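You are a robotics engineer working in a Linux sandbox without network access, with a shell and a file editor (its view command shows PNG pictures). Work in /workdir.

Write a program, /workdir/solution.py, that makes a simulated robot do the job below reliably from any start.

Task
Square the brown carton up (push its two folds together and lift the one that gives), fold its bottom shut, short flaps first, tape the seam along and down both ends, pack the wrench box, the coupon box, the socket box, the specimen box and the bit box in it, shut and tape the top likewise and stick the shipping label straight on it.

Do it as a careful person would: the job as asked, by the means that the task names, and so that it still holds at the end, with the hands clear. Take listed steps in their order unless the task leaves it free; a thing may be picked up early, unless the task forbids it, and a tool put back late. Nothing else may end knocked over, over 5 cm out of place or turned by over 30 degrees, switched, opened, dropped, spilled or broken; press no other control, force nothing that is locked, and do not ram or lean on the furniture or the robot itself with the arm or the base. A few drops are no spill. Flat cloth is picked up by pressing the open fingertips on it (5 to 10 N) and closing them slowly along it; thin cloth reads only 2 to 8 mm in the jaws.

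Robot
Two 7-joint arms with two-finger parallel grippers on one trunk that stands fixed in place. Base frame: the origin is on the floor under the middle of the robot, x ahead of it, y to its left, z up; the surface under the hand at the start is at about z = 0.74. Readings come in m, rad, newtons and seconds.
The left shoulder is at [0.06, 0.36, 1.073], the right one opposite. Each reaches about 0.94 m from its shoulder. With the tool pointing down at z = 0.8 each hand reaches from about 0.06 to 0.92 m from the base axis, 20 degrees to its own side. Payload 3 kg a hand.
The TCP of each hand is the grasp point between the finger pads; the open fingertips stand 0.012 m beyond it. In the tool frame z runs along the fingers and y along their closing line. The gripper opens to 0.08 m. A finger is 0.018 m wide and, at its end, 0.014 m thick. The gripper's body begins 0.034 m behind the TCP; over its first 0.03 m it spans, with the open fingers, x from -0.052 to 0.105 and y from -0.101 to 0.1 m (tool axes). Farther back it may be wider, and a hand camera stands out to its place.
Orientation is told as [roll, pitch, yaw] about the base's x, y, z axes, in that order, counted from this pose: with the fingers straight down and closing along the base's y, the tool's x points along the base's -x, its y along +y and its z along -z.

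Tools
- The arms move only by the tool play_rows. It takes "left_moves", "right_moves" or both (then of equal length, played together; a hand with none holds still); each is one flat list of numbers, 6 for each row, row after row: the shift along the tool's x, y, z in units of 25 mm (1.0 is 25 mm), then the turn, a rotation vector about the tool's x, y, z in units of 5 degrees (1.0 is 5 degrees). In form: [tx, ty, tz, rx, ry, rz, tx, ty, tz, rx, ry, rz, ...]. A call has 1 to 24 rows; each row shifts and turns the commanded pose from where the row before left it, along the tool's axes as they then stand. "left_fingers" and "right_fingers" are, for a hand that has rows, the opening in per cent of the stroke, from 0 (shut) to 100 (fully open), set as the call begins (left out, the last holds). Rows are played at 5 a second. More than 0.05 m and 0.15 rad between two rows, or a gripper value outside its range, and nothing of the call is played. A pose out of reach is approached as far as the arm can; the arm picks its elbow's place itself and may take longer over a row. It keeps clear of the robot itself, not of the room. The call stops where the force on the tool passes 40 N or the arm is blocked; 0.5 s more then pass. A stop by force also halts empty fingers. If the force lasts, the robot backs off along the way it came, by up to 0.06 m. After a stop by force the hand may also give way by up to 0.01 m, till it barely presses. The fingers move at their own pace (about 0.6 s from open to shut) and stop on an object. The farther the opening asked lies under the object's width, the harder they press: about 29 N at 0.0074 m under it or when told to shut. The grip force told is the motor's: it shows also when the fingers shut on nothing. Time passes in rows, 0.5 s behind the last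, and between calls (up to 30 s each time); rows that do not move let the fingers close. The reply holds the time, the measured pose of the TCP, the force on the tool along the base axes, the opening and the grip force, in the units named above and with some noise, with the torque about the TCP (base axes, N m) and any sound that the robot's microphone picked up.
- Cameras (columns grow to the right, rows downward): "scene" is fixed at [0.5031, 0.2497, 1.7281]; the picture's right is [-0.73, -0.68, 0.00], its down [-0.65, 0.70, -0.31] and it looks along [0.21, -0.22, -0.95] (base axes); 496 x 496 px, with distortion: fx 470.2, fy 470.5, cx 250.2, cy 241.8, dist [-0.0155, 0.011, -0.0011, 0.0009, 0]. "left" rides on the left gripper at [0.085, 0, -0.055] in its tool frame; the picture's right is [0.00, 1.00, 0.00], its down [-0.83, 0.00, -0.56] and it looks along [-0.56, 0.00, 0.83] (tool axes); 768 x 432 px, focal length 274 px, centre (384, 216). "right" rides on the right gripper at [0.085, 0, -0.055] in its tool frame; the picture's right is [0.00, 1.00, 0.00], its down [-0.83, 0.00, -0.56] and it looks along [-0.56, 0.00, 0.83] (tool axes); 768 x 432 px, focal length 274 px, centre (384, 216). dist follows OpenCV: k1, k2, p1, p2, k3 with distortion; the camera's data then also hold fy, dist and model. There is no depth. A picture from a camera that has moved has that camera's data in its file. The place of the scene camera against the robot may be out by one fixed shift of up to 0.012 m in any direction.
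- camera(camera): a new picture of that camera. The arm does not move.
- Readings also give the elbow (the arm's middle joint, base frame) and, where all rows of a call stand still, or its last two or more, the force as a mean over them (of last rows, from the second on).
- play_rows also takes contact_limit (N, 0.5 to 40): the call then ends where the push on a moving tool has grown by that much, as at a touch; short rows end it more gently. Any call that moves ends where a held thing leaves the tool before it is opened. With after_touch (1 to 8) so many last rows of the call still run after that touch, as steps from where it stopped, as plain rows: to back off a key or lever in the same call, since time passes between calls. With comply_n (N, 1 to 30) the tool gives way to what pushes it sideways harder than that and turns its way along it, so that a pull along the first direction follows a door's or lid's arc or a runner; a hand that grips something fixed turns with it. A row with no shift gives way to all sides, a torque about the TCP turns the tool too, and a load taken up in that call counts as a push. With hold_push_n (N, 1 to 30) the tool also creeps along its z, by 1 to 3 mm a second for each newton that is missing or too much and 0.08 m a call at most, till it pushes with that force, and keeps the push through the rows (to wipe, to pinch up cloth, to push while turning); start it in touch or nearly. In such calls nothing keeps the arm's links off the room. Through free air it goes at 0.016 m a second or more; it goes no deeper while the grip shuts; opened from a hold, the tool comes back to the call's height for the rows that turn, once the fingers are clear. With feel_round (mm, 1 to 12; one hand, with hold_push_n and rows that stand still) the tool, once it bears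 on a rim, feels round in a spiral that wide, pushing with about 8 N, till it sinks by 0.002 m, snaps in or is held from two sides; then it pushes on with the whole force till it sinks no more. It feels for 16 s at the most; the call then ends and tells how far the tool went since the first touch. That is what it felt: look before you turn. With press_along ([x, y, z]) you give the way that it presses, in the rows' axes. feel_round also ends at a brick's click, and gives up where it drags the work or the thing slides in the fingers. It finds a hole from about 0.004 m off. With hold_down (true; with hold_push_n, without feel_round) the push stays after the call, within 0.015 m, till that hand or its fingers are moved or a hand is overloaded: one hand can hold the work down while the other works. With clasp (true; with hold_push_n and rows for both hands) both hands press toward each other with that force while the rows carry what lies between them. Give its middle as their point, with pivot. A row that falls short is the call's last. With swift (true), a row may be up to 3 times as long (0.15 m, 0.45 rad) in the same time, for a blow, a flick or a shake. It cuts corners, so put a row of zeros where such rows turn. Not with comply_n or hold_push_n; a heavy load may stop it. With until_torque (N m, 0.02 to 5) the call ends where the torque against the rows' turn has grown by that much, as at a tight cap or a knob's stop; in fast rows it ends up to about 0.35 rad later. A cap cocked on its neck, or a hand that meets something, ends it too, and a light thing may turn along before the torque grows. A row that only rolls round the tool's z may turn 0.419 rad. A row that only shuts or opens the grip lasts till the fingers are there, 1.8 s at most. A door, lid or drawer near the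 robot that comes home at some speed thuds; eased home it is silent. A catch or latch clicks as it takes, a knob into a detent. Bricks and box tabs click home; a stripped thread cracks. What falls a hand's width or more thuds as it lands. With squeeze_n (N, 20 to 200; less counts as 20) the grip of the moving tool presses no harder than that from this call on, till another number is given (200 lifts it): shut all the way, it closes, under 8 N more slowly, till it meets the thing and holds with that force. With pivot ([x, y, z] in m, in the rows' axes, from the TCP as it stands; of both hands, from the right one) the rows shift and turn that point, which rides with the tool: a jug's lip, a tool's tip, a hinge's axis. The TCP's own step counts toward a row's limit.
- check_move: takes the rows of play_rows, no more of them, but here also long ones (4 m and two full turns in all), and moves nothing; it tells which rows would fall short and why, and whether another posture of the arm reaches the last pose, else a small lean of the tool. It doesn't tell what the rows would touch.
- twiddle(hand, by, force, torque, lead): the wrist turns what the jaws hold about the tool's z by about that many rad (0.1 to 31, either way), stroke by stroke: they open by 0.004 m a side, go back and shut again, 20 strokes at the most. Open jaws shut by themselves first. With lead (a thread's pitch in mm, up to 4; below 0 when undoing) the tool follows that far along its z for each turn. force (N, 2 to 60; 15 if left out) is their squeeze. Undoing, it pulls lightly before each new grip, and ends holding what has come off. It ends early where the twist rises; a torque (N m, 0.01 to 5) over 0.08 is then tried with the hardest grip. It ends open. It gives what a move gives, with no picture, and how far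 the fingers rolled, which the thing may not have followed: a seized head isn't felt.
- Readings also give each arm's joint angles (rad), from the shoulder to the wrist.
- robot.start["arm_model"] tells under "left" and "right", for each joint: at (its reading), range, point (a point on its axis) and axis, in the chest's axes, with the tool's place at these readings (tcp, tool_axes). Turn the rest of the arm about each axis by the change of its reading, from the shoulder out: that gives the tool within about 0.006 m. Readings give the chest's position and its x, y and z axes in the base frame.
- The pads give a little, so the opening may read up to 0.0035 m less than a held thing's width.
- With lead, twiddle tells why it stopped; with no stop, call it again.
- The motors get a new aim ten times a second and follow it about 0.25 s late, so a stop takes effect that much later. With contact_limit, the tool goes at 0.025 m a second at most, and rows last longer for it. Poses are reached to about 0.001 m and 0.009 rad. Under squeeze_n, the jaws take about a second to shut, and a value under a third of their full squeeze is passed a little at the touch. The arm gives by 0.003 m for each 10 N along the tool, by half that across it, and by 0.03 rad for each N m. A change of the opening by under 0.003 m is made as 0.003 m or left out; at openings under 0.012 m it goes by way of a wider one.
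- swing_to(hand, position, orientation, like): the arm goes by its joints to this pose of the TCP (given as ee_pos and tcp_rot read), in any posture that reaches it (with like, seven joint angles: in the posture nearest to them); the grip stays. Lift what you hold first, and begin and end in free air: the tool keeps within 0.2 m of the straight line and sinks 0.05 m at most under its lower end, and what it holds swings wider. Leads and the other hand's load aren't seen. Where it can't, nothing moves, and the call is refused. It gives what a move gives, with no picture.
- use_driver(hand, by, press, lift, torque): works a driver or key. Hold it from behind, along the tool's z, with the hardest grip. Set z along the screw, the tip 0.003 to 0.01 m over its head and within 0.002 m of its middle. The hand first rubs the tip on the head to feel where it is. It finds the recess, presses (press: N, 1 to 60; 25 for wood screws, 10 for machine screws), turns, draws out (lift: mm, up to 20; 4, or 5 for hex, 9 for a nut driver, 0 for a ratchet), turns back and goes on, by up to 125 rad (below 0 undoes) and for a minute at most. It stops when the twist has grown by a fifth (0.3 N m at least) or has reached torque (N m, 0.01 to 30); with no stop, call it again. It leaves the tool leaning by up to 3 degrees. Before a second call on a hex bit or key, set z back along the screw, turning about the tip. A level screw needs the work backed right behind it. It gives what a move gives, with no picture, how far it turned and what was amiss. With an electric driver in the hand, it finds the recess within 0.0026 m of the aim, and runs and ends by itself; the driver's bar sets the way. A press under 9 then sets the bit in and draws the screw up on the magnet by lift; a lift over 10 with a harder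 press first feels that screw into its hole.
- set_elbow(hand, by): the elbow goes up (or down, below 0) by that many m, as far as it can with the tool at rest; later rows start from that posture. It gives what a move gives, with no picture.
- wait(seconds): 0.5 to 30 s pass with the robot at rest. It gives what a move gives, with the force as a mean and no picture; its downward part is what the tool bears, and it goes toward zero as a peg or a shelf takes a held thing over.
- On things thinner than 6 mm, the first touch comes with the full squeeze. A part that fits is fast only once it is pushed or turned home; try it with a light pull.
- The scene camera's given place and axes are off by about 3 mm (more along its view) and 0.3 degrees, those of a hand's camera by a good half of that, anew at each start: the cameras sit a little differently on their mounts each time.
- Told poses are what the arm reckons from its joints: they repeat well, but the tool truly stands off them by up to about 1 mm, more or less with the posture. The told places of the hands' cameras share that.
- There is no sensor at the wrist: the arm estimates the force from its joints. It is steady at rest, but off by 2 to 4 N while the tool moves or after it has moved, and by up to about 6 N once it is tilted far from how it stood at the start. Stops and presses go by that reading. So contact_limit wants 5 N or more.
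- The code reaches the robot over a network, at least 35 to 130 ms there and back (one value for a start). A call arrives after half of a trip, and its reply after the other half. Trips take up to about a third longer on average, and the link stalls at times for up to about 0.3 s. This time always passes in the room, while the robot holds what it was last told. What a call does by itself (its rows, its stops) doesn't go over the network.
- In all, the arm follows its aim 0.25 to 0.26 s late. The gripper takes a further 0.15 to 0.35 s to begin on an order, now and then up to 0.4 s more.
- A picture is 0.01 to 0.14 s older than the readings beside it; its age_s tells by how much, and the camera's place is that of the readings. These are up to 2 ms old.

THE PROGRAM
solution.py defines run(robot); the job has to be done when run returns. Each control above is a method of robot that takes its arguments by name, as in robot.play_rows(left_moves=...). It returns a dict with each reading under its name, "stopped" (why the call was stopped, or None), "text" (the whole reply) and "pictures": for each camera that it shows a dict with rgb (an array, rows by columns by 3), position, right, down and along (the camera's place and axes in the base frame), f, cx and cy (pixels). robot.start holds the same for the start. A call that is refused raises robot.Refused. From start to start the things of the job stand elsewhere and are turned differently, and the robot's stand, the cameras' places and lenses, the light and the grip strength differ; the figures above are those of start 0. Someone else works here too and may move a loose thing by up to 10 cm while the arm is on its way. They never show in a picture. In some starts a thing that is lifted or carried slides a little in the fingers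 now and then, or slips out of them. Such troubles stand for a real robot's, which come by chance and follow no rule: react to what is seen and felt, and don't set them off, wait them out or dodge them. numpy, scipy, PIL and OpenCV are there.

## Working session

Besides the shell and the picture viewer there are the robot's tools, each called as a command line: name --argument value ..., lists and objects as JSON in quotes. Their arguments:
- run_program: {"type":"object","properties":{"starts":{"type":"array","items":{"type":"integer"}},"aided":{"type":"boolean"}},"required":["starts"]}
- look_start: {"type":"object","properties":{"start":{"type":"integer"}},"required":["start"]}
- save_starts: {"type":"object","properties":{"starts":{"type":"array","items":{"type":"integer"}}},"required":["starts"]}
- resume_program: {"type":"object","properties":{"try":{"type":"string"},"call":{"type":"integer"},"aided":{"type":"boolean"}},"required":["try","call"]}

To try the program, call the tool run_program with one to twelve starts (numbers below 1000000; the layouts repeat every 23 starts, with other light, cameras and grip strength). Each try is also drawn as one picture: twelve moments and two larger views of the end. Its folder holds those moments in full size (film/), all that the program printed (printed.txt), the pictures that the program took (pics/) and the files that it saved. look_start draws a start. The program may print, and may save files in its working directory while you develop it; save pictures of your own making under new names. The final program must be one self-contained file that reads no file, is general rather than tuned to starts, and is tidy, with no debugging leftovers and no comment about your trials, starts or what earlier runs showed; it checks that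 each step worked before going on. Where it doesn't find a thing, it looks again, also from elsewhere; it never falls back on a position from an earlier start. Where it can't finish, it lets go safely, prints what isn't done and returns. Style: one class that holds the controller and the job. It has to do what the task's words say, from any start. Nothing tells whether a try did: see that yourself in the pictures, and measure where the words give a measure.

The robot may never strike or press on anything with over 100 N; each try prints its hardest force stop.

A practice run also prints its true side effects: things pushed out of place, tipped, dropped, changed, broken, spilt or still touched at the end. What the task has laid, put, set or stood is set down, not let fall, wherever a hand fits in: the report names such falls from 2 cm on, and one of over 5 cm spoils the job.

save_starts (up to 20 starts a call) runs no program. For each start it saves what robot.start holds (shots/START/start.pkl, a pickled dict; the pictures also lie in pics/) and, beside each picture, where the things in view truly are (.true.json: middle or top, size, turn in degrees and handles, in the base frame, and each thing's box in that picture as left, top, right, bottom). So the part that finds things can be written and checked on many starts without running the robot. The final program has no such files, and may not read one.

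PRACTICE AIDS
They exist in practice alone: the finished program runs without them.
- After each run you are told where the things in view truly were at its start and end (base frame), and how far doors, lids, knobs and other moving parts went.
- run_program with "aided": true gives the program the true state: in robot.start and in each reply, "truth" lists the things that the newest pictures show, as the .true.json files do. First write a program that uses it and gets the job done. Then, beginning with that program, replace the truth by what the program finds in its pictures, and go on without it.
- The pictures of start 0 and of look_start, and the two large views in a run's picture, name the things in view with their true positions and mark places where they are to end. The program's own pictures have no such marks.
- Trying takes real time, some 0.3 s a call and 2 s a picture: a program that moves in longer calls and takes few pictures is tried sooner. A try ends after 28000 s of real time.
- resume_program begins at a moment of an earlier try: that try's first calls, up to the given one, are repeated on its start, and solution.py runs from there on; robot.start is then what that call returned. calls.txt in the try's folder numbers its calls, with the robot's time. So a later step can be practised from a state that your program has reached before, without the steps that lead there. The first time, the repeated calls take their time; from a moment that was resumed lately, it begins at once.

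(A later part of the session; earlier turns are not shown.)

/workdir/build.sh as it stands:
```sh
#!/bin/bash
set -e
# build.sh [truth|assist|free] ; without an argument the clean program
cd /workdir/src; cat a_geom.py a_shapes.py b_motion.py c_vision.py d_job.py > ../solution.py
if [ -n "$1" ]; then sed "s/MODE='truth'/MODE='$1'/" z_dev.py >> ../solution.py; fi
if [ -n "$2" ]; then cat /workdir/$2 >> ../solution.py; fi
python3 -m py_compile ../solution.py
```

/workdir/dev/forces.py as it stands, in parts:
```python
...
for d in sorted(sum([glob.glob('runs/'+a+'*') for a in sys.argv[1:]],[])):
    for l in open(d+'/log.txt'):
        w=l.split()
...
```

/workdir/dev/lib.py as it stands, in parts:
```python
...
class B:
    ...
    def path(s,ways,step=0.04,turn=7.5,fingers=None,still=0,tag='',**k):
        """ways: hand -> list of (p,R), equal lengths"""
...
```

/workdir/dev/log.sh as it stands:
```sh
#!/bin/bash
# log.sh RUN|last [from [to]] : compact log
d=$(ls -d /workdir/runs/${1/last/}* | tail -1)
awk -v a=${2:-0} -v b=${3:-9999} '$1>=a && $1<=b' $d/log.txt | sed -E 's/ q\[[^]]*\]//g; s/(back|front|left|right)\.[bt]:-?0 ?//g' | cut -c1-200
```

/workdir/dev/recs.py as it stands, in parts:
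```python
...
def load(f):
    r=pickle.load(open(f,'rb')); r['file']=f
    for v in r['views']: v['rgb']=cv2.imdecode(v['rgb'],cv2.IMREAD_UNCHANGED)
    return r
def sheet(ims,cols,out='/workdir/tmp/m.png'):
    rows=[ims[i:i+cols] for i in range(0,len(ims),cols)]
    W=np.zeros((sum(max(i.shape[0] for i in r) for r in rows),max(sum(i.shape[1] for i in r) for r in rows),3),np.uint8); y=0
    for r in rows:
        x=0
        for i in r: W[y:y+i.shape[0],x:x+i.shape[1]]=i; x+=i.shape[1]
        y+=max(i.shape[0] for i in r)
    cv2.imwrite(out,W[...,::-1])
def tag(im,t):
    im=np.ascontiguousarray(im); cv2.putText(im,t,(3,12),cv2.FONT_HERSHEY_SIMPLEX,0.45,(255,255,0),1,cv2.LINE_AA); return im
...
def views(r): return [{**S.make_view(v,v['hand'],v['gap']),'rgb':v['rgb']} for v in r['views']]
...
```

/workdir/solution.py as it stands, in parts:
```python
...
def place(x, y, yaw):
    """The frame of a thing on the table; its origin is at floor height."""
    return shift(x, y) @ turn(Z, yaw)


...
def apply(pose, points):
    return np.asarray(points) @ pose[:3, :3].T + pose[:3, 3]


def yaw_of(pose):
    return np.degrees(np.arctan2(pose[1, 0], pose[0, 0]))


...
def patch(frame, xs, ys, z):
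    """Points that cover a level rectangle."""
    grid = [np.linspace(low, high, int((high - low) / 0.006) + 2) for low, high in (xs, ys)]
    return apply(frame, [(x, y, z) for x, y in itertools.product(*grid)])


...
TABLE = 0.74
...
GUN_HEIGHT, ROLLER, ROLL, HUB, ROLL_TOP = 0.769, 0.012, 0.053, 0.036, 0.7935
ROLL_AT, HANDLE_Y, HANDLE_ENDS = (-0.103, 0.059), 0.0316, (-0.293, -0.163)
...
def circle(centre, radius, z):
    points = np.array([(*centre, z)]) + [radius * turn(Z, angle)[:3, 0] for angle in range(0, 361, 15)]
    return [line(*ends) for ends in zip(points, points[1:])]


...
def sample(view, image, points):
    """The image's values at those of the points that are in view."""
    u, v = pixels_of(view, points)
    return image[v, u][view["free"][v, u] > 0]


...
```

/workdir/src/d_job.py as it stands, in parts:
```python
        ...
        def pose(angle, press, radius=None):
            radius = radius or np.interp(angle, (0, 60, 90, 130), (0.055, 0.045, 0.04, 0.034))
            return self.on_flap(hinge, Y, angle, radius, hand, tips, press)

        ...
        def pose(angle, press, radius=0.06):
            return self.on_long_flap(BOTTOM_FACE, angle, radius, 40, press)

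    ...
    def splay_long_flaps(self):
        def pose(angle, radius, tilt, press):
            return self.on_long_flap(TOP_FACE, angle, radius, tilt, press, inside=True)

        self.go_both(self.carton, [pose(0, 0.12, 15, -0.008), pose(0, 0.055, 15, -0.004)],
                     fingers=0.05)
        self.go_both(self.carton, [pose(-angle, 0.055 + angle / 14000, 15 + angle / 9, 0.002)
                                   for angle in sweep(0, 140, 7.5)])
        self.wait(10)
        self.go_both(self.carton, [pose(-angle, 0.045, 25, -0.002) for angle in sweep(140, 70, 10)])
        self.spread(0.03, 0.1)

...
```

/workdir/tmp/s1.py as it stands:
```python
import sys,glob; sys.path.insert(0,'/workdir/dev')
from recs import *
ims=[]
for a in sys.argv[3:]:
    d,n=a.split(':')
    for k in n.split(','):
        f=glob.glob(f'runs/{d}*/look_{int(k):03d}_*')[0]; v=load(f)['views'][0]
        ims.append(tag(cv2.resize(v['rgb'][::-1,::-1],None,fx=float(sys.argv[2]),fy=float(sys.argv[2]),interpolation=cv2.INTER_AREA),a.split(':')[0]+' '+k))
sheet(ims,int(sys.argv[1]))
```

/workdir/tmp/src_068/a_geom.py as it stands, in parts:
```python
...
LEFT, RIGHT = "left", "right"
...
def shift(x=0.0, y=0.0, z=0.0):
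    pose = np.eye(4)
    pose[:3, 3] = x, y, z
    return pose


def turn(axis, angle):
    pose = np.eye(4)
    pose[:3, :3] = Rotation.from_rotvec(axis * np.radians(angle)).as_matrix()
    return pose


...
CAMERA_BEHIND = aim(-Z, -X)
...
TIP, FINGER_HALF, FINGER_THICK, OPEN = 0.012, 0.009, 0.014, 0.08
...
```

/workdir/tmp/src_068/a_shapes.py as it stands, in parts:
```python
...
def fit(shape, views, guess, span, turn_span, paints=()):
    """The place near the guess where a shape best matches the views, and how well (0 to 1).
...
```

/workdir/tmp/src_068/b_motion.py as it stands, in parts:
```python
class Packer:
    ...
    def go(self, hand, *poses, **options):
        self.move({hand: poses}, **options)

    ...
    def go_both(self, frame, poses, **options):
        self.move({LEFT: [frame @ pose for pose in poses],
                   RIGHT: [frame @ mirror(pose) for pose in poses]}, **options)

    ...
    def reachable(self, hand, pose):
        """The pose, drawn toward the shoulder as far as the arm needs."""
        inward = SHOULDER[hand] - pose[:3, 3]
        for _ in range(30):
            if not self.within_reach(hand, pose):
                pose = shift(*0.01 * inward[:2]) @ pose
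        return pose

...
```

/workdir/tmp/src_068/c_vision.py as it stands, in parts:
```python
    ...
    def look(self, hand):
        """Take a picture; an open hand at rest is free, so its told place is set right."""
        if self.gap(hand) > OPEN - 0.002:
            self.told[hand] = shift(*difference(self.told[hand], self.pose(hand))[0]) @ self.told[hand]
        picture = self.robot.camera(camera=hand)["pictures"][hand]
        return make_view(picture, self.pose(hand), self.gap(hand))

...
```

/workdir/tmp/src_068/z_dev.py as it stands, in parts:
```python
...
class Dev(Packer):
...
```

resume_program --try "068_start71" --call 86

```text
start 71: the program ran to its end; ended at 216 s after 7 calls; force stops 0; side effects: sp gun on the floor; sp carton back bottom is still touched; sp carton front bottom is still touched; picture: runs/072_start71/film.png
truly, at the start (base frame, m): brown carton middle [0.676, -0.018, 0.742], turned -89.0 degrees; wrench box middle [0.793, 0.32, 0.751], turned -2.0 degrees; brown carton inside top [0.634, -0.019, 0.818], turned -89.0 degrees; coupon box middle [0.707, 0.199, 0.752], turned -85.0 degrees; socket box middle [0.605, 0.168, 0.756], turned -106.0 degrees; specimen box middle [0.782, 0.198, 0.755], turned -104.0 degrees; bit box middle [0.899, 0.223, 0.754], turned -78.0 degrees; shipping label middle [0.863, -0.309, 0.815], turned -90.0 degrees; brown carton back bottom flap middle [0.594, -0.17, 0.751], turned to 0.0 degrees (shut 90.0, open 0.0); brown carton back wall middle [0.68, -0.168, 0.751], turned to 178.0 degrees (shut 90.0, open 0.0); brown carton back top flap middle [0.766, -0.166, 0.751], turned to 0.0 degrees (shut 90.0, open 0.0); brown carton front bottom flap middle [0.59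, -0.02, 0.742], turned to 0.0 degrees (shut 90.0, open 0.0); brown carton left bottom flap middle [0.593, 0.01, 0.748], turned to 0.0 degrees (shut 90.0, open 0.0); brown carton left wall middle [0.676, 0.012, 0.748], turned to 2.0 degrees (shut 90.0, open 0.0)
truly, at the end (base frame, m): brown carton middle [0.68, 0.016, 0.864], turned 179.0 degrees; wrench box middle [0.793, 0.32, 0.751], turned -2.0 degrees; brown carton inside top [0.678, -0.061, 0.906], turned 179.0 degrees; coupon box middle [0.707, 0.199, 0.752], turned -85.0 degrees; socket box middle [0.605, 0.168, 0.756], turned -106.0 degrees; specimen box middle [0.782, 0.198, 0.755], turned -104.0 degrees; bit box middle [0.899, 0.223, 0.754], turned -78.0 degrees; shipping label middle [0.863, -0.309, 0.815], turned -90.0 degrees; brown carton right bottom flap middle [0.607, -0.061, 0.907], turned to 92.3 degrees (shut 90.0, open 0.0); brown carton back bottom flap middle [0.672, -0.1, 0.913], turned to 88.8 degrees (shut 90.0, open 0.0); brown carton right wall middle [0.569, -0.059, 0.864], turned to 87.6 degrees (shut 90.0, open 0.0); brown carton front bottom flap middle [0.679, -0.022, 0.913], turned to 89.0 degrees (shut 90.0, open 0.0); brown carton back wall middle [0.671, -0.138, 0.864], turned to 92.4 degrees (shut 90.0, open 0.0); brown carton left bottom flap middle [0.744, -0.061, 0.907], turned to 91.9 degrees (shut 90.0, open 0.0); brown carton right top flap middle [0.569, -0.059, 0.781], turned to 0.0 degrees (shut 90.0, open 0.0); brown carton back top flap middle [0.671, -0.137, 0.778], turned to 0.6 degrees (shut 90.0, open 0.0)
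truly, parts that move: brown carton back bottom flap turns from 90 (shut) to 0 (open) degrees: 0 at the start, -2.2 to 89.2 on the way, 88.8 at the end; brown carton back wall turns from 90 (shut) to 0 (open) degrees: 178 at the start, 45 to 178 on the way, 92.4 at the end; brown carton back top flap turns from 90 (shut) to 0 (open) degrees: 0 at the start, 0 to 10 on the way, 0.6 at the end; brown carton front bottom flap turns from 90 (shut) to 0 (open) degrees: 0 at the start, 0 to 89.1 on the way, 89 at the end; brown carton left bottom flap turns from 90 (shut) to 0 (open) degrees: 0 at the start, 0 to 152.2 on the way, 91.9 at the end; brown carton left wall turns from 90 (shut) to 0 (open) degrees: 2 at the start, 2 to 135 on the way, 87.6 at the end; brown carton left top flap turns from 90 (shut) to 0 (open) degrees: 0 at the start, 0 to 0 on the way, -0 at the end; brown carton front top flap turns from 90 (shut) to 0 (open) degrees: 0 at the start, 0 to 1.3 on the way, 1.1 at the end
fraction 0.45199999999971985
[]
```

resume_program --try "068_start35" --call 86

```text
start 35: the program ran to its end; ended at 216 s after 7 calls; force stops 0; side effects: sp carton back bottom is still touched; sp carton front bottom is still touched; picture: runs/073_start35/film.png
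truly, at the start (base frame, m): brown carton middle [0.72, -0.01, 0.742], turned -90.0 degrees; wrench box middle [0.755, 0.295, 0.751], turned 1.0 degrees; brown carton inside top [0.678, -0.01, 0.818], turned -90.0 degrees; coupon box middle [0.71, 0.195, 0.752], turned -92.0 degrees; socket box middle [0.625, 0.195, 0.756], turned -87.0 degrees; specimen box middle [0.79, 0.195, 0.755], turned -86.0 degrees; bit box middle [0.87, 0.195, 0.754], turned -93.0 degrees; shipping label middle [0.893, -0.345, 0.815], turned -90.0 degrees; brown carton back bottom flap middle [0.634, -0.16, 0.751], turned to 0.0 degrees (shut 90.0, open 0.0); brown carton back wall middle [0.72, -0.16, 0.751], turned to 178.0 degrees (shut 90.0, open 0.0); brown carton back top flap middle [0.806, -0.16, 0.751], turned to 0.0 degrees (shut 90.0, open 0.0); brown carton front bottom flap middle [0.634, -0.01, 0.742], turned to 0.0 degrees (shut 90.0, open 0.0); brown carton left bottom flap middle [0.638, 0.02, 0.748], turned to 0.0 degrees (shut 90.0, open 0.0); brown carton left wall middle [0.72, 0.02, 0.748], turned to 2.0 degrees (shut 90.0, open 0.0); brown carton front top flap middle [0.806, -0.01, 0.742], turned to 0.0 degrees (shut 90.0, open 0.0); red tape gun middle [0.744, -0.476, 0.769], turned 10.0 degrees
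truly, at the end (base frame, m): brown carton middle [0.68, 0.009, 0.864], turned 179.0 degrees; wrench box middle [0.755, 0.295, 0.751], turned 1.0 degrees; brown carton inside top [0.678, -0.068, 0.906], turned 179.0 degrees; coupon box middle [0.71, 0.195, 0.752], turned -92.0 degrees; socket box middle [0.625, 0.195, 0.756], turned -87.0 degrees; specimen box middle [0.79, 0.195, 0.755], turned -86.0 degrees; bit box middle [0.87, 0.195, 0.754], turned -93.0 degrees; shipping label middle [0.893, -0.345, 0.815], turned -90.0 degrees; brown carton right bottom flap middle [0.607, -0.067, 0.906], turned to 93.3 degrees (shut 90.0, open 0.0); brown carton right wall middle [0.569, -0.066, 0.864], turned to 88.3 degrees (shut 90.0, open 0.0); brown carton back bottom flap middle [0.673, -0.106, 0.912], turned to 89.4 degrees (shut 90.0, open 0.0); brown carton front bottom flap middle [0.679, -0.029, 0.912], turned to 89.7 degrees (shut 90.0, open 0.0); brown carton back wall middle [0.672, -0.144, 0.864], turned to 91.7 degrees (shut 90.0, open 0.0); brown carton left bottom flap middle [0.745, -0.068, 0.906], turned to 93.1 degrees (shut 90.0, open 0.0); brown carton right top flap middle [0.569, -0.066, 0.781], turned to -0.0 degrees (shut 90.0, open 0.0); brown carton back top flap middle [0.672, -0.143, 0.778], turned to 2.1 degrees (shut 90.0, open 0.0)
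truly, parts that move: brown carton back bottom flap turns from 90 (shut) to 0 (open) degrees: 0 at the start, -2.2 to 89.8 on the way, 89.4 at the end; brown carton back wall turns from 90 (shut) to 0 (open) degrees: 178 at the start, 45 to 178 on the way, 91.7 at the end; brown carton back top flap turns from 90 (shut) to 0 (open) degrees: 0 at the start, 0 to 14.2 on the way, 2.1 at the end; brown carton front bottom flap turns from 90 (shut) to 0 (open) degrees: 0 at the start, 0 to 90.1 on the way, 89.7 at the end; brown carton left bottom flap turns from 90 (shut) to 0 (open) degrees: 0 at the start, 0 to 154.3 on the way, 93.1 at the end; brown carton left wall turns from 90 (shut) to 0 (open) degrees: 2 at the start, 2 to 135 on the way, 88.3 at the end; brown carton front top flap turns from 90 (shut) to 0 (open) degrees: 0 at the start, 0 to 0.9 on the way, 0.8 at the end; brown carton left top flap turns from 90 (shut) to 0 (open) degrees: 0 at the start, 0 to 0 on the way, -0 at the end
fraction 1.9219999999998842
[]
```

resume_program --try "068_start28" --call 86

```text
start 28: the program ran to its end; ended at 221 s after 7 calls; force stops 0; side effects: sp carton back bottom is still touched; sp carton front bottom is still touched; picture: runs/074_start28/film.png
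truly, at the start (base frame, m): brown carton middle [0.705, -0.013, 0.742], turned -102.0 degrees; wrench box middle [0.825, 0.312, 0.751], turned -19.0 degrees; brown carton inside top [0.664, -0.004, 0.818], turned -102.0 degrees; coupon box middle [0.706, 0.184, 0.752], turned -81.0 degrees; socket box middle [0.621, 0.253, 0.756], turned -85.0 degrees; specimen box middle [0.772, 0.208, 0.755], turned -93.0 degrees; bit box middle [0.861, 0.204, 0.754], turned -105.0 degrees; shipping label middle [0.908, -0.29, 0.815], turned -90.0 degrees; brown carton back bottom flap middle [0.59, -0.142, 0.751], turned to 0.0 degrees (shut 90.0, open 0.0); brown carton right bottom flap middle [0.588, -0.173, 0.744], turned to -0.0 degrees (shut 90.0, open 0.0); brown carton back wall middle [0.675, -0.16, 0.751], turned to 178.0 degrees (shut 90.0, open 0.0); brown carton back top flap middle [0.76, -0.177, 0.751], turned to 0.0 degrees (shut 90.0, open 0.0); brown carton front bottom flap middle [0.621, 0.005, 0.742], turned to 0.0 degrees (shut 90.0, open 0.0); brown carton left bottom flap middle [0.63, 0.033, 0.748], turned to 0.0 degrees (shut 90.0, open 0.0); brown carton left wall middle [0.711, 0.017, 0.748], turned to 2.0 degrees (shut 90.0, open 0.0); brown carton front top flap middle [0.79, -0.03, 0.742], turned to 0.0 degrees (shut 90.0, open 0.0)
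truly, at the end (base frame, m): brown carton middle [0.675, 0.014, 0.864], turned -178.0 degrees; wrench box middle [0.825, 0.312, 0.751], turned -19.0 degrees; brown carton inside top [0.677, -0.062, 0.906], turned -178.0 degrees; coupon box middle [0.706, 0.184, 0.752], turned -81.0 degrees; socket box middle [0.621, 0.253, 0.756], turned -85.0 degrees; specimen box middle [0.772, 0.208, 0.755], turned -93.0 degrees; bit box middle [0.861, 0.204, 0.754], turned -105.0 degrees; shipping label middle [0.908, -0.29, 0.815], turned -90.0 degrees; brown carton right bottom flap middle [0.606, -0.066, 0.907], turned to 92.3 degrees (shut 90.0, open 0.0); brown carton back bottom flap middle [0.672, -0.101, 0.912], turned to 89.5 degrees (shut 90.0, open 0.0); brown carton right wall middle [0.567, -0.066, 0.864], turned to 87.4 degrees (shut 90.0, open 0.0); brown carton front bottom flap middle [0.676, -0.024, 0.912], turned to 89.7 degrees (shut 90.0, open 0.0); brown carton back wall middle [0.674, -0.139, 0.864], turned to 92.6 degrees (shut 90.0, open 0.0); brown carton left bottom flap middle [0.743, -0.058, 0.908], turned to 90.7 degrees (shut 90.0, open 0.0); brown carton right top flap middle [0.567, -0.066, 0.781], turned to 0.0 degrees (shut 90.0, open 0.0); brown carton back top flap middle [0.674, -0.138, 0.778], turned to 2.0 degrees (shut 90.0, open 0.0)
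truly, parts that move: brown carton back bottom flap turns from 90 (shut) to 0 (open) degrees: 0 at the start, -2.3 to 89.6 on the way, 89.5 at the end; brown carton right bottom flap turns from 90 (shut) to 0 (open) degrees: -0 at the start, -0 to 152.9 on the way, 92.3 at the end; brown carton back wall turns from 90 (shut) to 0 (open) degrees: 178 at the start, 45 to 178 on the way, 92.6 at the end; brown carton back top flap turns from 90 (shut) to 0 (open) degrees: 0 at the start, 0 to 3 on the way, 2 at the end; brown carton front bottom flap turns from 90 (shut) to 0 (open) degrees: 0 at the start, 0 to 89.8 on the way, 89.7 at the end; brown carton left bottom flap turns from 90 (shut) to 0 (open) degrees: 0 at the start, 0 to 150.1 on the way, 90.7 at the end; brown carton left wall turns from 90 (shut) to 0 (open) degrees: 2 at the start, 2 to 135 on the way, 87.4 at the end; brown carton front top flap turns from 90 (shut) to 0 (open) degrees: 0 at the start, 0 to 1.4 on the way, 0.6 at the end
fraction 1.016999999999865
[]
```

```bash
cd /workdir && cat > tmp/g1.py <<'E'
import sys,glob; sys.path.insert(0,'/workdir/dev')
from recs import *
ims=[]
for a in sys.argv[1:]:
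    d=glob.glob(f'runs/{a}*')[0]; f=sorted(glob.glob(d+'/look_*'))[-1]; v=load(f)['views'][0]
    im=v['rgb'][::-1,::-1][:, :560]; ims.append(tag(cv2.resize(im,None,fx=.75,fy=.75,interpolation=cv2.INTER_AREA),a))
    sc=cv2.imread(d+'/scene.png')[...,::-1]; ims.append(cv2.resize(sc[60:,150:],(257,324),interpolation=cv2.INTER_AREA))
sheet(ims,4)
E
python3 tmp/g1.py 069 070 071 072 073 074
```

```text
(no output)
```

View /workdir/tmp/m.png

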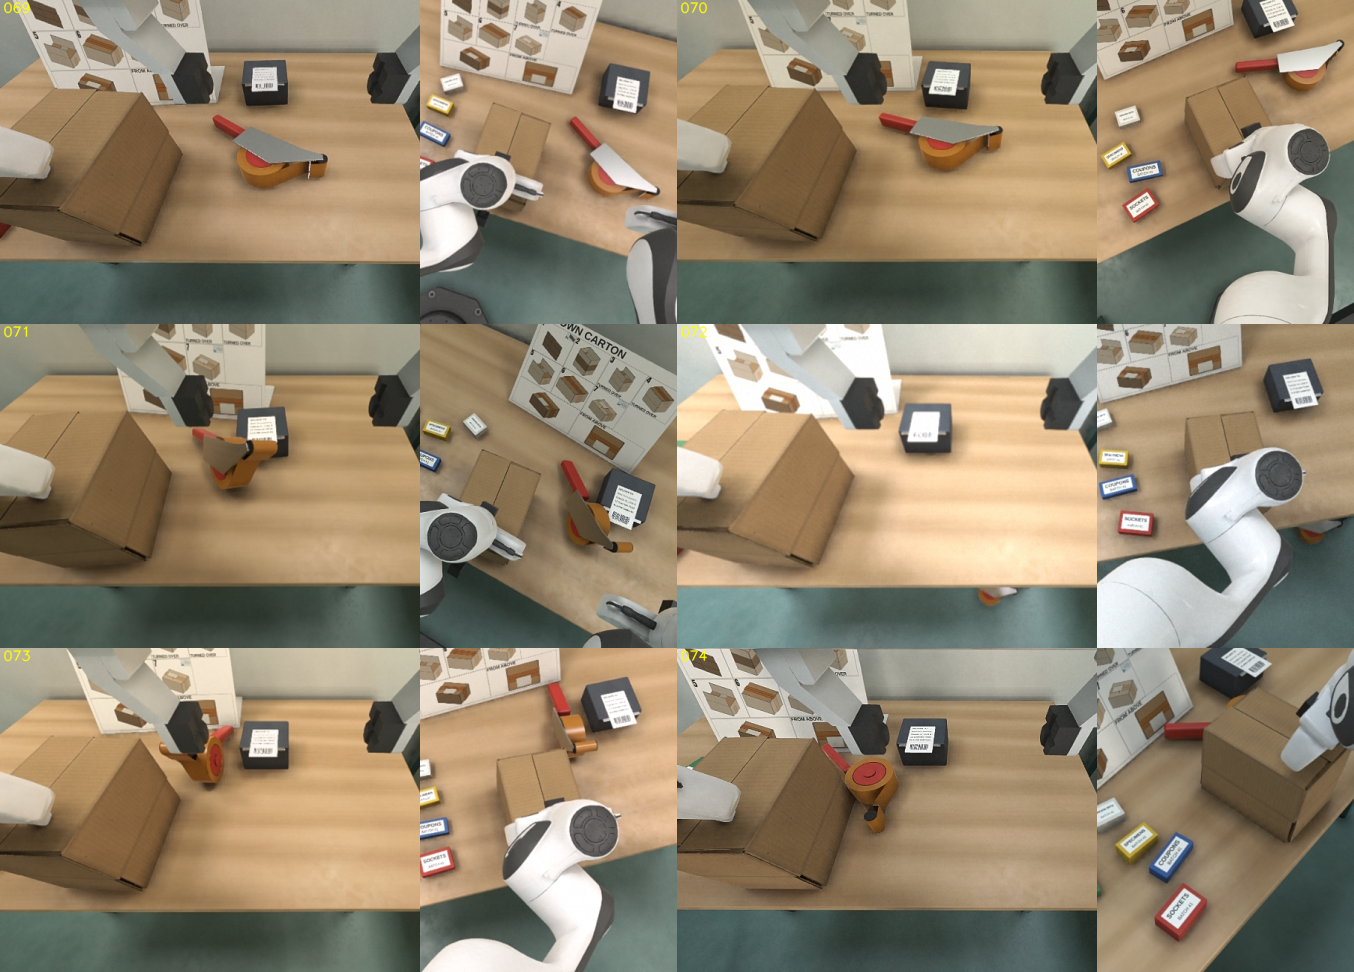

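```bash
cd /workdir && for d in runs/*; do [ -f $d/log.txt ] && grep -H "held thing left" $d/log.txt | awk '{print $1,$2,$3}' | sed 's#runs/##; s#/log.txt##'; done | cut -c1-80; echo; for d in runs/*; do [ -f $d/log.txt ] && echo $(basename $d) $(grep -cE " (take_gun|fetch_gun):[0-9]+ look right" $d/log.txt); done | awk '$2>0' | tr '\n' ';'
```

```text
048_start5:145 pack_box:634 308s
054_start25:131 roll_tape:976 303s
054_start5:151 grip_box:1077 364s
056_start32:252 fetch_gun:909 582s
068_start32:195 grip_box:1154 440s
068_start47:208 lower_into_carton:1192 468s
068_start47:308 lay_gun_down:955 708s
068_start50:87 fetch_gun:941 206s
068_start53:208 grip_box:1154 472s
068_start54:181 lower_into_carton:1192 411s
068_start54:206 lower_into_carton:1192 457s

045_start9 4;047_start9 3;048_start5 2;049_start0 5;049_start7 4;049_start9 5;050_start0 2;050_start9 2;051_start0 5;051_start9 9;053_start9 3;054_start23 15;054_start24 3;054_start25 9;054_start26 9;054_start29 6;054_start30 8;054_start5 6;056_start27 6;056_start30 6;056_start31 6;056_start32 8;056_start34 6;056_start46 9;056_start47 6;056_start48 6;056_start49 15;056_start51 6;056_start52 9;067_start46 2;068_start28 4;068_start30 4;068_start32 4;068_start35 4;068_start46 4;068_start47 6;068_start49 4;068_start50 1;068_start53 4;068_start54 4;068_start69 4;068_start71 4;
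```

```bash
cd /workdir && dev/log.sh 068_start49 122 156 | cut -c1-170; python3 tmp/s1.py 4 0.45 $(ls runs/068_start49/look_1[2-5]*work_carton* | sed -E 's/.*look_([0-9]+).*/068_start49:\1/' | tr '\n' ' ')
```

```text
122 is_taped:999 look right
123 is_taped:1000 292s l e[0.4 -0.4 -0.2] F[1 -0 -2] g80.0/0 r e[-0.7 0.3 -0.2] F[2 -1 -0] g80.0/0
124 flip:821 296s l e[1.2 -0.5 -1.0] F[0 -1 0] g80.0/0 r e[-0.1 1.0 -0.3] F[1 -0 2] g80.0/0
125 turn_over:800 299s l e[0.2 -0.7 -1.1] F[-1 0 2] g50.0/0 r e[-0.3 0.4 -0.4] F[0 -2 -0] g50.0/0
126 turn_over:801 301s l e[0.2 -1.6 -1.3] F[2 0 1] g50.0/0 r e[-0.6 0.2 -1.4] F[1 -2 1] g50.0/0
127 turn_over:802 303s l e[1.4 3.9 -1.1] F[1 7 1] g50.0/0 r e[1.0 -4.1 -1.1] F[-2 -8 -2] g50.0/0
128 turn_over:803 304s l e[1.8 3.9 -1.8] F[2 9 0] g50.0/0 r e[1.1 -4.1 -0.6] F[-1 -10 -2] g49.8/0
129 turn_over:805 310s l e[1.7 3.9 -1.2] F[0 6 2] g50.2/1 r e[0.7 -4.2 -1.7] F[-1 -8 -2] g49.8/0
130 turn_over:805 313s l e[1.2 3.6 -1.1] F[1 6 0] g50.0/0 r e[0.3 -4.6 -1.2] F[0 -10 1] g49.8/0
131 turn_over:807 314s l e[1.9 3.1 -1.3] F[0 6 1] g50.0/0 r e[0.7 -4.7 -1.0] F[-0 -10 1] g50.0/0
132 turn_over:808 316s l e[2.2 3.4 1.0] F[0 9 4] g50.0/0 r e[1.2 -4.4 1.0] F[2 -9 4] g50.0/0
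133 turn_over:809 317s l e[0.0 -0.5 -0.9] F[1 -0 1] g50.0/0 r e[-0.2 -0.0 -1.6] F[1 -0 0] g50.0/0
134 turn_over:810 319s l e[0.4 -0.4 -1.0] F[2 0 -1] g50.0/0 r e[-0.6 -0.4 -1.7] F[1 -1 2] g50.0/0
135 work_carton:678 321s l e[0.7 -0.4 -0.6] F[0 -1 -0] g80.0/0 r e[-0.7 0.1 -1.0] F[1 0 0] g80.0/0
136 work_carton:679 look left
137 work_carton:679 look right
137 work_carton:679 carton ok [21] [16] [0.674 -0.064] 0.7 moved [2 2] err [0.2 1.3] -0.1d back.t:1 back.w:92 front.b:90 front.t:1 left.w:88 right.w:88
138 splay_long_flaps:1088 326s l e[-1.2 -1.0 5.2] F[1 -2 0] g50.0/0 r e[-0.5 -0.4 3.8] F[-2 -1 -1] g50.0/0 stopped in row 6 (left hand): the force on the tool passed its 
139 withdraw:490 328s l e[0.0 0.0 0.2] F[1 -2 0] g65.0/0
140 withdraw:491 330s l e[0.3 0.5 -0.1] F[1 1 -1] g65.0/0
141 withdraw:492 331s l e[0.1 0.5 0.1] F[-1 -2 -1] g65.0/0
142 withdraw:490 332s r e[-0.2 -0.1 0.4] F[-2 -0 -1] g65.0/0
143 withdraw:491 334s r e[0.0 0.0 0.3] F[2 -1 -1] g65.0/0
144 withdraw:492 335s r e[0.2 0.1 0.1] F[0 -2 0] g65.0/0
145 work_carton:678 336s l e[0.8 -0.1 0.3] F[1 -1 -1] g80.0/0 r e[0.3 -0.2 0.8] F[-1 -1 0] g80.0/0
146 work_carton:679 look left
147 work_carton:679 look right
147 work_carton:679 carton NOT FOUND [12] [12] back.b:90 back.t:-1 back.w:92 front.b:90 front.t:-1 left.w:88 right.w:88
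147 work_carton:679 carton ok [20] [0.674 -0.063] 1.3 moved [0 1] err [-0.5 1.7] 0.2d back.b:90 back.t:-1 back.w:92 front.b:90 front.t:-1 left.w:88 right.w:88
148 splay_long_flaps:1088 345s l e[-0.5 0.1 -0.2] F[0 -1 1] g50.0/0 r e[-0.6 -0.0 -0.5] F[0 -0 2] g49.8/0
149 splay_long_flaps:1090 350s l e[-0.5 1.8 2.4] F[1 2 3] g50.0/1 r e[0.4 -2.6 2.1] F[0 -3 8] g49.8/0
151 splay_long_flaps:1093 362s l e[-0.4 0.3 -0.1] F[1 1 -1] g50.0/0 r e[0.1 -0.2 -0.3] F[-0 -1 -1] g50.0/0
152 splay_long_flaps:1094 364s l e[-0.5 0.7 -0.9] F[-1 0 -0] g50.0/0 r e[-0.6 0.6 -0.7] F[-0 1 -2] g50.0/0
153 work_carton:678 366s l e[0.0 0.1 -0.3] F[1 -2 -1] g80.0/0 r e[-0.1 0.2 0.1] F[0 -1 -0] g80.0/0
154 work_carton:679 look left
155 work_carton:679 look right
155 work_carton:679 carton ok [23] [21] [21] [0.673 -0.062] 2.0 moved [-1 1] err [-0.0 1.2] 0.1d back.b:90 back.t:-86 back.w:92 front.t:-86 left.w:88 right.w:88
156 pack:1231 370s r e[-0.3 -0.1 -0.4] F[0 0 0] g80.0/0
```

View /workdir/tmp/m.png

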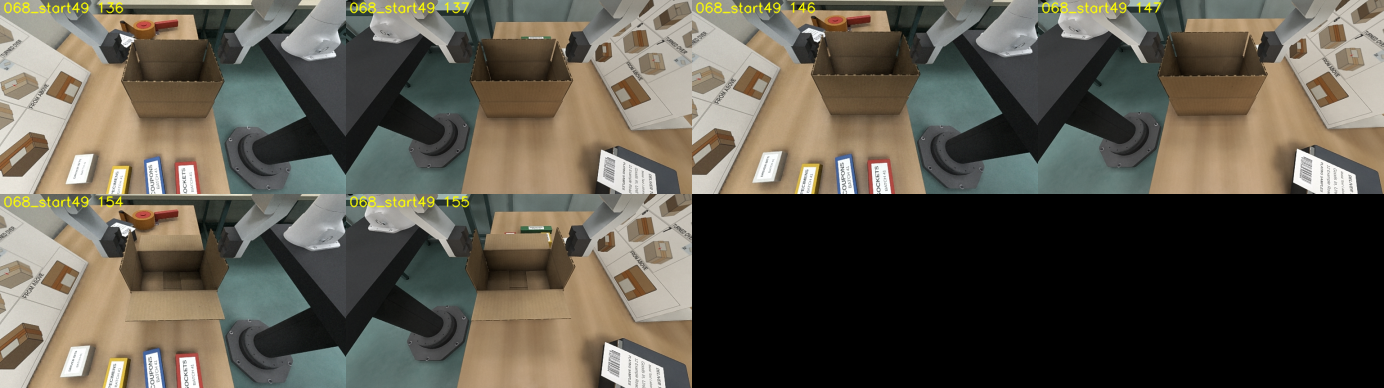

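```bash
cd /workdir && python3 - <<'E'
p='src/d_job.py'; s=open(p).read()
old='''        self.go_both(self.carton, [pose(0, 0.12, 15, -0.008), pose(0, 0.055, 15, -0.004)],
                     fingers=0.05)
'''
new='''        self.go_both(self.carton, [pose(0, 0.11, 15, -0.01)], fingers=0.05, settle=1)
        self.go_both(self.carton, [pose(0, 0.07, 15, -0.01), pose(0, 0.055, 15, -0.004)], step=0.015)
'''
assert old in s; open(p,'w').write(s.replace(old,new))
E
tail -3 runs/069_start50/calls.txt; python3 - <<'E'
import sys,glob; sys.path.insert(0,'/workdir/dev')
from recs import *
def crop(f,x0,x1,y0,y1,sc):
    v=load(sorted(glob.glob(f))[-1])['views'][0]; return cv2.resize(np.ascontiguousarray(v['rgb'][::-1,::-1][y0:y1,x0:x1]),None,fx=sc,fy=sc,interpolation=cv2.INTER_CUBIC)
sheet([crop('runs/069*/look*',270,450,130,270,3.5),crop('runs/071*/look*',240,400,110,250,3.5),crop('runs/068_start35/look_081*',200,520,0,300,2),crop('runs/074*/look*',170,330,110,260,3.5)],2)
E
```

```text
91 214.8 s play_rows
92 214.9 s camera
93 215.7 s camera
```

View /workdir/tmp/m.png

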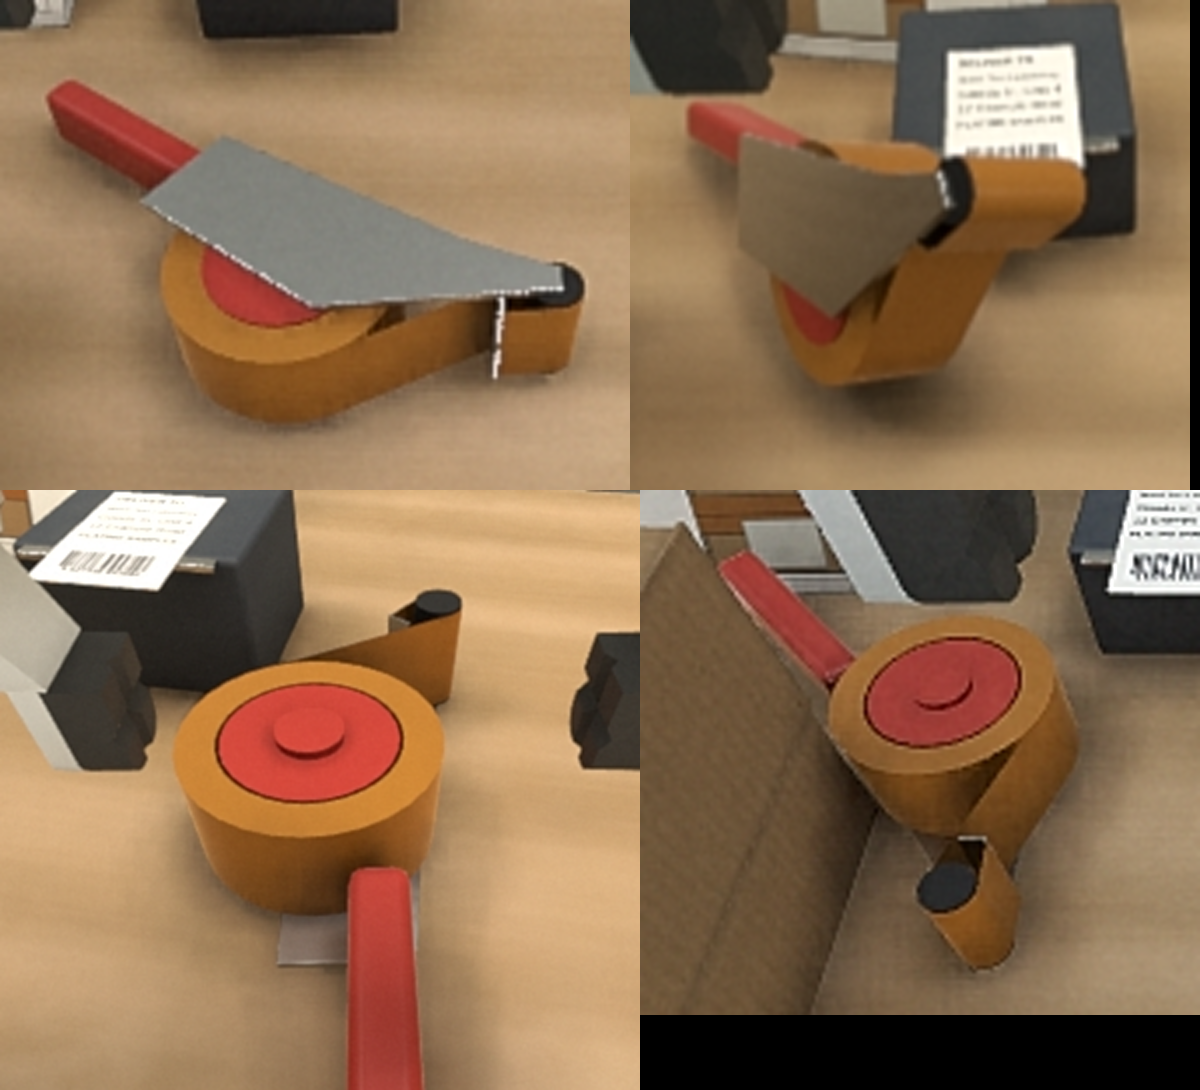

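```bash
cd /workdir && cat > tmp/g2.py <<'E'
import sys,glob; sys.path.insert(0,'/workdir/dev')
from recs import *
from solution import *
r=load(sorted(glob.glob('runs/069*/look*'))[-1]); v=views(r)[0]
def back(px,z,v=v):
    u=np.array([767-((px[0]+.5)/3.5-.5+270),431-((px[1]+.5)/3.5-.5+130)]); d=v['axes']@np.r_[(u-v['centre'])/v['f'],1]
    return v['eye']+d*(z-v['eye'][2])/d[2]
z=0.799
P=np.array([back(p,z) for p in [(222,138),(143,203),(313,306),(562,290),(562,268),(420,232)]]); R=back((553,285),z-0.003); H=(back((50,95),0.785)+back((75,82),0.785))/2
a=np.degrees(np.arctan2(*(R-H)[1::-1])); 
F=place(*R[:2],a-np.degrees(np.arctan2(0.0316,0.293)))
print(R,H,np.linalg.norm(R-H),yaw_of(F)); print(apply(np.linalg.inv(F),P).round(4)*[1,-1,1])
for f,pts in ((sorted(glob.glob('runs/069*/look*'))[-1],[(300,160),(298,215),(325,228)]),(glob.glob('runs/068_start35/look_081*')[0],[(305,110),(340,185),(300,125)])):
    v=views(load(f))[0]; wood=np.median(sample(v, v["colours"], patch(np.eye(4), (0.55, 0.95), (-0.55, 0.45), TABLE)),axis=0)
    print([(v['colours'][431-y,767-x]-wood).round(2) for x,y in pts])
# orange statistics over many runs
O=[];T=[]
for f in sorted(glob.glob('runs/068*/look_081*')+glob.glob('runs/056*/look_08[12]_fetch*')):
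    r=load(f); v=views(r)[0]; g=r['gun']; wood=np.median(sample(v, v["colours"], patch(np.eye(4), (0.55, 0.95), (-0.55, 0.45), TABLE)),axis=0)
    top=np.array([c[0] for c in circle(ROLL_AT,0.045,ROLL_TOP)]); side=np.array([c[0] for c in circle(ROLL_AT,0.053,0.775)])[9:12]
    print(f[5:17],(np.median(sample(v,v['colours'],apply(g,top)),axis=0)-wood).round(2),(np.median(sample(v,v['colours'],apply(g,side)),axis=0)-wood).round(2))
E
python3 tmp/g2.py
```

```text
[ 0.71467512 -0.46716485  0.796     ] [ 0.84652983 -0.22565496  0.785     ] 0.2753791809604734 -124.78831771711657
[[-1.721e-01  1.780e-02  7.990e-01]
 [-1.749e-01  6.930e-02  7.990e-01]
 [-7.690e-02  6.960e-02  7.990e-01]
 [ 5.200e-03  2.200e-03  7.990e-01]
 [-6.000e-04 -8.000e-03  7.990e-01]
 [-6.220e-02  1.090e-02  7.990e-01]]
[array([-0.64,  0.7 ,  0.16], dtype=float32), array([ 0.05, -0.  ,  0.04], dtype=float32), array([-0.35,  0.22, -0.38], dtype=float32)]
[array([-0.05,  0.19, -0.45], dtype=float32), array([-0.63,  0.27, -0.51], dtype=float32), array([-0.08,  0.19, -0.47], dtype=float32)]
056_start27/ [-0.09  0.2  -0.44] [-0.55  0.23 -0.41]
056_start31/ [-0.15  0.2  -0.49] [-0.63  0.26 -0.45]
056_start32/ [-0.08  0.21 -0.45] [-0.53  0.23 -0.41]
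056_start34/ [-0.13  0.21 -0.46] [-0.65  0.23 -0.44]
056_start46/ [ 0.19  0.16 -0.37] [-0.21  0.22 -0.47]
056_start47/ [-0.14  0.19 -0.48] [-0.49  0.23 -0.4 ]
056_start49/ [-0.12  0.21 -0.47] [-0.59  0.24 -0.46]
056_start51/ [-0.03  0.21 -0.47] [-0.67  0.24 -0.45]
056_start52/ [-0.11  0.2  -0.47] [-0.5   0.25 -0.47]
068_start28/ [-0.1   0.19 -0.4 ] [-0.37  0.27 -0.54]
068_start30/ [-0.03  0.21 -0.51] [-0.57  0.26 -0.5 ]
068_start32/ [-0.09  0.21 -0.46] [-0.53  0.22 -0.42]
068_start35/ [-0.06  0.19 -0.47] [-0.53  0.25 -0.48]
068_start46/ [ 0.19  0.16 -0.37] [-0.2   0.21 -0.46]
068_start47/ [-0.14  0.19 -0.49] [-0.5   0.24 -0.43]
068_start49/ [-0.13  0.21 -0.47] [-0.61  0.25 -0.46]
068_start50/ [-0.17  0.2  -0.46] [-0.55  0.26 -0.41]
068_start53/ [-0.03  0.2  -0.5 ] [-0.55  0.27 -0.53]
068_start54/ [-0.1   0.21 -0.46] [-0.62  0.23 -0.4 ]
068_start69/ [ 0.17  0.16 -0.41] [-0.35  0.21 -0.42]
068_start71/ [-0.12  0.2  -0.49] [-0.53  0.26 -0.47]
```

```bash
cd /workdir && cat > tmp/x2.py <<'E'
ORANGE=(-0.3, 0.22, -0.45, 0.8, 0.17)
def run(robot):
    s=Dev(robot); s.carton=place(0.674,-0.066,-2)
    v=s.look(RIGHT)
    ring=circle((0,0),0.045,0.775)
    f,m=fit(ring,[v],place(0.75,-0.35,0),0.3,0,[(ring,ORANGE)]*3); print(f[:2,3],m)
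    for dx,dy,z,yaw in ((-0.06,-0.1,1.0,0),(0.0,-0.14,1.02,60),(-0.1,-0.2,0.92,30)):
        s.go(RIGHT,s.reachable(RIGHT,shift(f[0,3]+dx,min(f[1,3]+dy,-0.33),z)@turn(Z,yaw)@turn(Y,-10)@CAMERA_BEHIND),fingers=OPEN,settle=3); s.look(RIGHT)
E
./build.sh dev tmp/x2.py
```

```text
(no output)
```

resume_program --try "069_start50" --call 93

```text
start 50: the program ran to its end; ended at 225 s after 7 calls; force stops 0; side effects: sp carton back bottom is still touched; sp carton front bottom is still touched; picture: runs/075_start50/film.png
truly, at the start (base frame, m): brown carton middle [0.717, -0.027, 0.742], turned -96.0 degrees; wrench box middle [0.71, 0.318, 0.751], turned 29.0 degrees; brown carton inside top [0.675, -0.023, 0.818], turned -96.0 degrees; coupon box middle [0.7, 0.163, 0.752], turned -99.0 degrees; socket box middle [0.597, 0.169, 0.756], turned -92.0 degrees; specimen box middle [0.789, 0.174, 0.755], turned -96.0 degrees; bit box middle [0.867, 0.165, 0.754], turned -54.0 degrees; shipping label middle [0.958, -0.336, 0.815], turned -86.0 degrees; brown carton back bottom flap middle [0.615, -0.167, 0.751], turned to 0.0 degrees (shut 90.0, open 0.0); brown carton back wall middle [0.701, -0.176, 0.751], turned to 178.0 degrees (shut 90.0, open 0.0); brown carton front bottom flap middle [0.631, -0.018, 0.742], turned to 0.0 degrees (shut 90.0, open 0.0); brown carton left bottom flap middle [0.638, 0.011, 0.748], turned to 0.0 degrees (shut 90.0, open 0.0); brown carton back top flap middle [0.787, -0.185, 0.751], turned to 0.0 degrees (shut 90.0, open 0.0); brown carton left wall middle [0.72, 0.003, 0.748], turned to 2.0 degrees (shut 90.0, open 0.0); brown carton front top flap middle [0.803, -0.036, 0.742], turned to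 0.0 degrees (shut 90.0, open 0.0); brown carton left top flap middle [0.802, -0.006, 0.748], turned to 0.0 degrees (shut 90.0, open 0.0)
truly, at the end (base frame, m): brown carton middle [0.675, 0.009, 0.864], turned 178.0 degrees; wrench box middle [0.71, 0.318, 0.751], turned 29.0 degrees; brown carton inside top [0.673, -0.068, 0.906], turned 178.0 degrees; coupon box middle [0.7, 0.163, 0.752], turned -99.0 degrees; socket box middle [0.597, 0.169, 0.756], turned -92.0 degrees; specimen box middle [0.789, 0.174, 0.755], turned -96.0 degrees; bit box middle [0.867, 0.165, 0.754], turned -54.0 degrees; shipping label middle [0.958, -0.336, 0.815], turned -86.0 degrees; brown carton right bottom flap middle [0.601, -0.067, 0.907], turned to 91.1 degrees (shut 90.0, open 0.0); brown carton right wall middle [0.563, -0.065, 0.864], turned to 87.7 degrees (shut 90.0, open 0.0); brown carton back bottom flap middle [0.666, -0.106, 0.912], turned to 89.6 degrees (shut 90.0, open 0.0); brown carton front bottom flap middle [0.674, -0.029, 0.912], turned to 89.6 degrees (shut 90.0, open 0.0); brown carton back wall middle [0.665, -0.145, 0.864], turned to 92.3 degrees (shut 90.0, open 0.0); brown carton left bottom flap middle [0.739, -0.069, 0.906], turned to 93.3 degrees (shut 90.0, open 0.0); brown carton right top flap middle [0.563, -0.064, 0.781], turned to -0.0 degrees (shut 90.0, open 0.0); brown carton back top flap middle [0.665, -0.144, 0.778], turned to 1.4 degrees (shut 90.0, open 0.0)
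truly, parts that move: brown carton back bottom flap turns from 90 (shut) to 0 (open) degrees: 0 at the start, 0 to 89.7 on the way, 89.6 at the end; brown carton back wall turns from 90 (shut) to 0 (open) degrees: 178 at the start, 92.3 to 178 on the way, 92.3 at the end; brown carton front bottom flap turns from 90 (shut) to 0 (open) degrees: 0 at the start, 0 to 89.8 on the way, 89.6 at the end; brown carton left bottom flap turns from 90 (shut) to 0 (open) degrees: 0 at the start, 0 to 93.3 on the way, 93.3 at the end; brown carton back top flap turns from 90 (shut) to 0 (open) degrees: 0 at the start, 0 to 1.4 on the way, 1.4 at the end; brown carton left wall turns from 90 (shut) to 0 (open) degrees: 2 at the start, 2 to 87.7 on the way, 87.7 at the end; brown carton front top flap turns from 90 (shut) to 0 (open) degrees: 0 at the start, 0 to 0 on the way, 0 at the end; brown carton left top flap turns from 90 (shut) to 0 (open) degrees: 0 at the start, 0 to 0 on the way, 0 at the end
[ 0.7205 -0.33  ] [0.09491979 0.442959   0.442959   0.442959  ]
```

resume_program --try "073_start35" --call 93

```text
start 35: the program ran to its end; ended at 226 s after 7 calls; force stops 0; side effects: sp carton back bottom is still touched; sp carton front bottom is still touched; picture: runs/076_start35/film.png
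truly, at the start (base frame, m): brown carton middle [0.72, -0.01, 0.742], turned -90.0 degrees; wrench box middle [0.755, 0.295, 0.751], turned 1.0 degrees; brown carton inside top [0.678, -0.01, 0.818], turned -90.0 degrees; coupon box middle [0.71, 0.195, 0.752], turned -92.0 degrees; socket box middle [0.625, 0.195, 0.756], turned -87.0 degrees; specimen box middle [0.79, 0.195, 0.755], turned -86.0 degrees; bit box middle [0.87, 0.195, 0.754], turned -93.0 degrees; shipping label middle [0.893, -0.345, 0.815], turned -90.0 degrees; brown carton back bottom flap middle [0.634, -0.16, 0.751], turned to 0.0 degrees (shut 90.0, open 0.0); brown carton back wall middle [0.72, -0.16, 0.751], turned to 178.0 degrees (shut 90.0, open 0.0); brown carton back top flap middle [0.806, -0.16, 0.751], turned to 0.0 degrees (shut 90.0, open 0.0); brown carton front bottom flap middle [0.634, -0.01, 0.742], turned to 0.0 degrees (shut 90.0, open 0.0); brown carton left bottom flap middle [0.638, 0.02, 0.748], turned to 0.0 degrees (shut 90.0, open 0.0); brown carton left wall middle [0.72, 0.02, 0.748], turned to 2.0 degrees (shut 90.0, open 0.0); brown carton front top flap middle [0.806, -0.01, 0.742], turned to 0.0 degrees (shut 90.0, open 0.0); red tape gun middle [0.744, -0.476, 0.769], turned 10.0 degrees
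truly, at the end (base frame, m): brown carton middle [0.68, 0.009, 0.864], turned 179.0 degrees; wrench box middle [0.755, 0.295, 0.751], turned 1.0 degrees; brown carton inside top [0.678, -0.068, 0.906], turned 179.0 degrees; coupon box middle [0.71, 0.195, 0.752], turned -92.0 degrees; socket box middle [0.625, 0.195, 0.756], turned -87.0 degrees; specimen box middle [0.79, 0.195, 0.755], turned -86.0 degrees; bit box middle [0.87, 0.195, 0.754], turned -93.0 degrees; shipping label middle [0.893, -0.345, 0.815], turned -90.0 degrees; brown carton right bottom flap middle [0.607, -0.068, 0.906], turned to 93.2 degrees (shut 90.0, open 0.0); brown carton right wall middle [0.569, -0.066, 0.864], turned to 88.2 degrees (shut 90.0, open 0.0); brown carton back bottom flap middle [0.673, -0.106, 0.912], turned to 89.5 degrees (shut 90.0, open 0.0); brown carton front bottom flap middle [0.679, -0.029, 0.912], turned to 89.8 degrees (shut 90.0, open 0.0); brown carton back wall middle [0.672, -0.145, 0.864], turned to 91.8 degrees (shut 90.0, open 0.0); brown carton left bottom flap middle [0.745, -0.068, 0.906], turned to 93.1 degrees (shut 90.0, open 0.0); brown carton right top flap middle [0.569, -0.066, 0.781], turned to -0.0 degrees (shut 90.0, open 0.0); brown carton back top flap middle [0.673, -0.143, 0.778], turned to 2.2 degrees (shut 90.0, open 0.0)
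truly, parts that move: brown carton back bottom flap turns from 90 (shut) to 0 (open) degrees: 0 at the start, 0 to 89.8 on the way, 89.5 at the end; brown carton back wall turns from 90 (shut) to 0 (open) degrees: 178 at the start, 91.4 to 178 on the way, 91.8 at the end; brown carton back top flap turns from 90 (shut) to 0 (open) degrees: 0 at the start, 0 to 2.2 on the way, 2.2 at the end; brown carton front bottom flap turns from 90 (shut) to 0 (open) degrees: 0 at the start, 0 to 90.1 on the way, 89.8 at the end; brown carton left bottom flap turns from 90 (shut) to 0 (open) degrees: 0 at the start, 0 to 93.1 on the way, 93.1 at the end; brown carton left wall turns from 90 (shut) to 0 (open) degrees: 2 at the start, 2 to 2 on the way, 2 at the end; brown carton front top flap turns from 90 (shut) to 0 (open) degrees: 0 at the start, 0 to 0.8 on the way, 0.8 at the end; brown carton right bottom flap turns from 90 (shut) to 0 (open) degrees: 93.3 at the start, 93.2 to 93.3 on the way, 93.2 at the end
[ 0.851 -0.201] [0.14609765 0.35274894 0.35274894 0.35274894]
```

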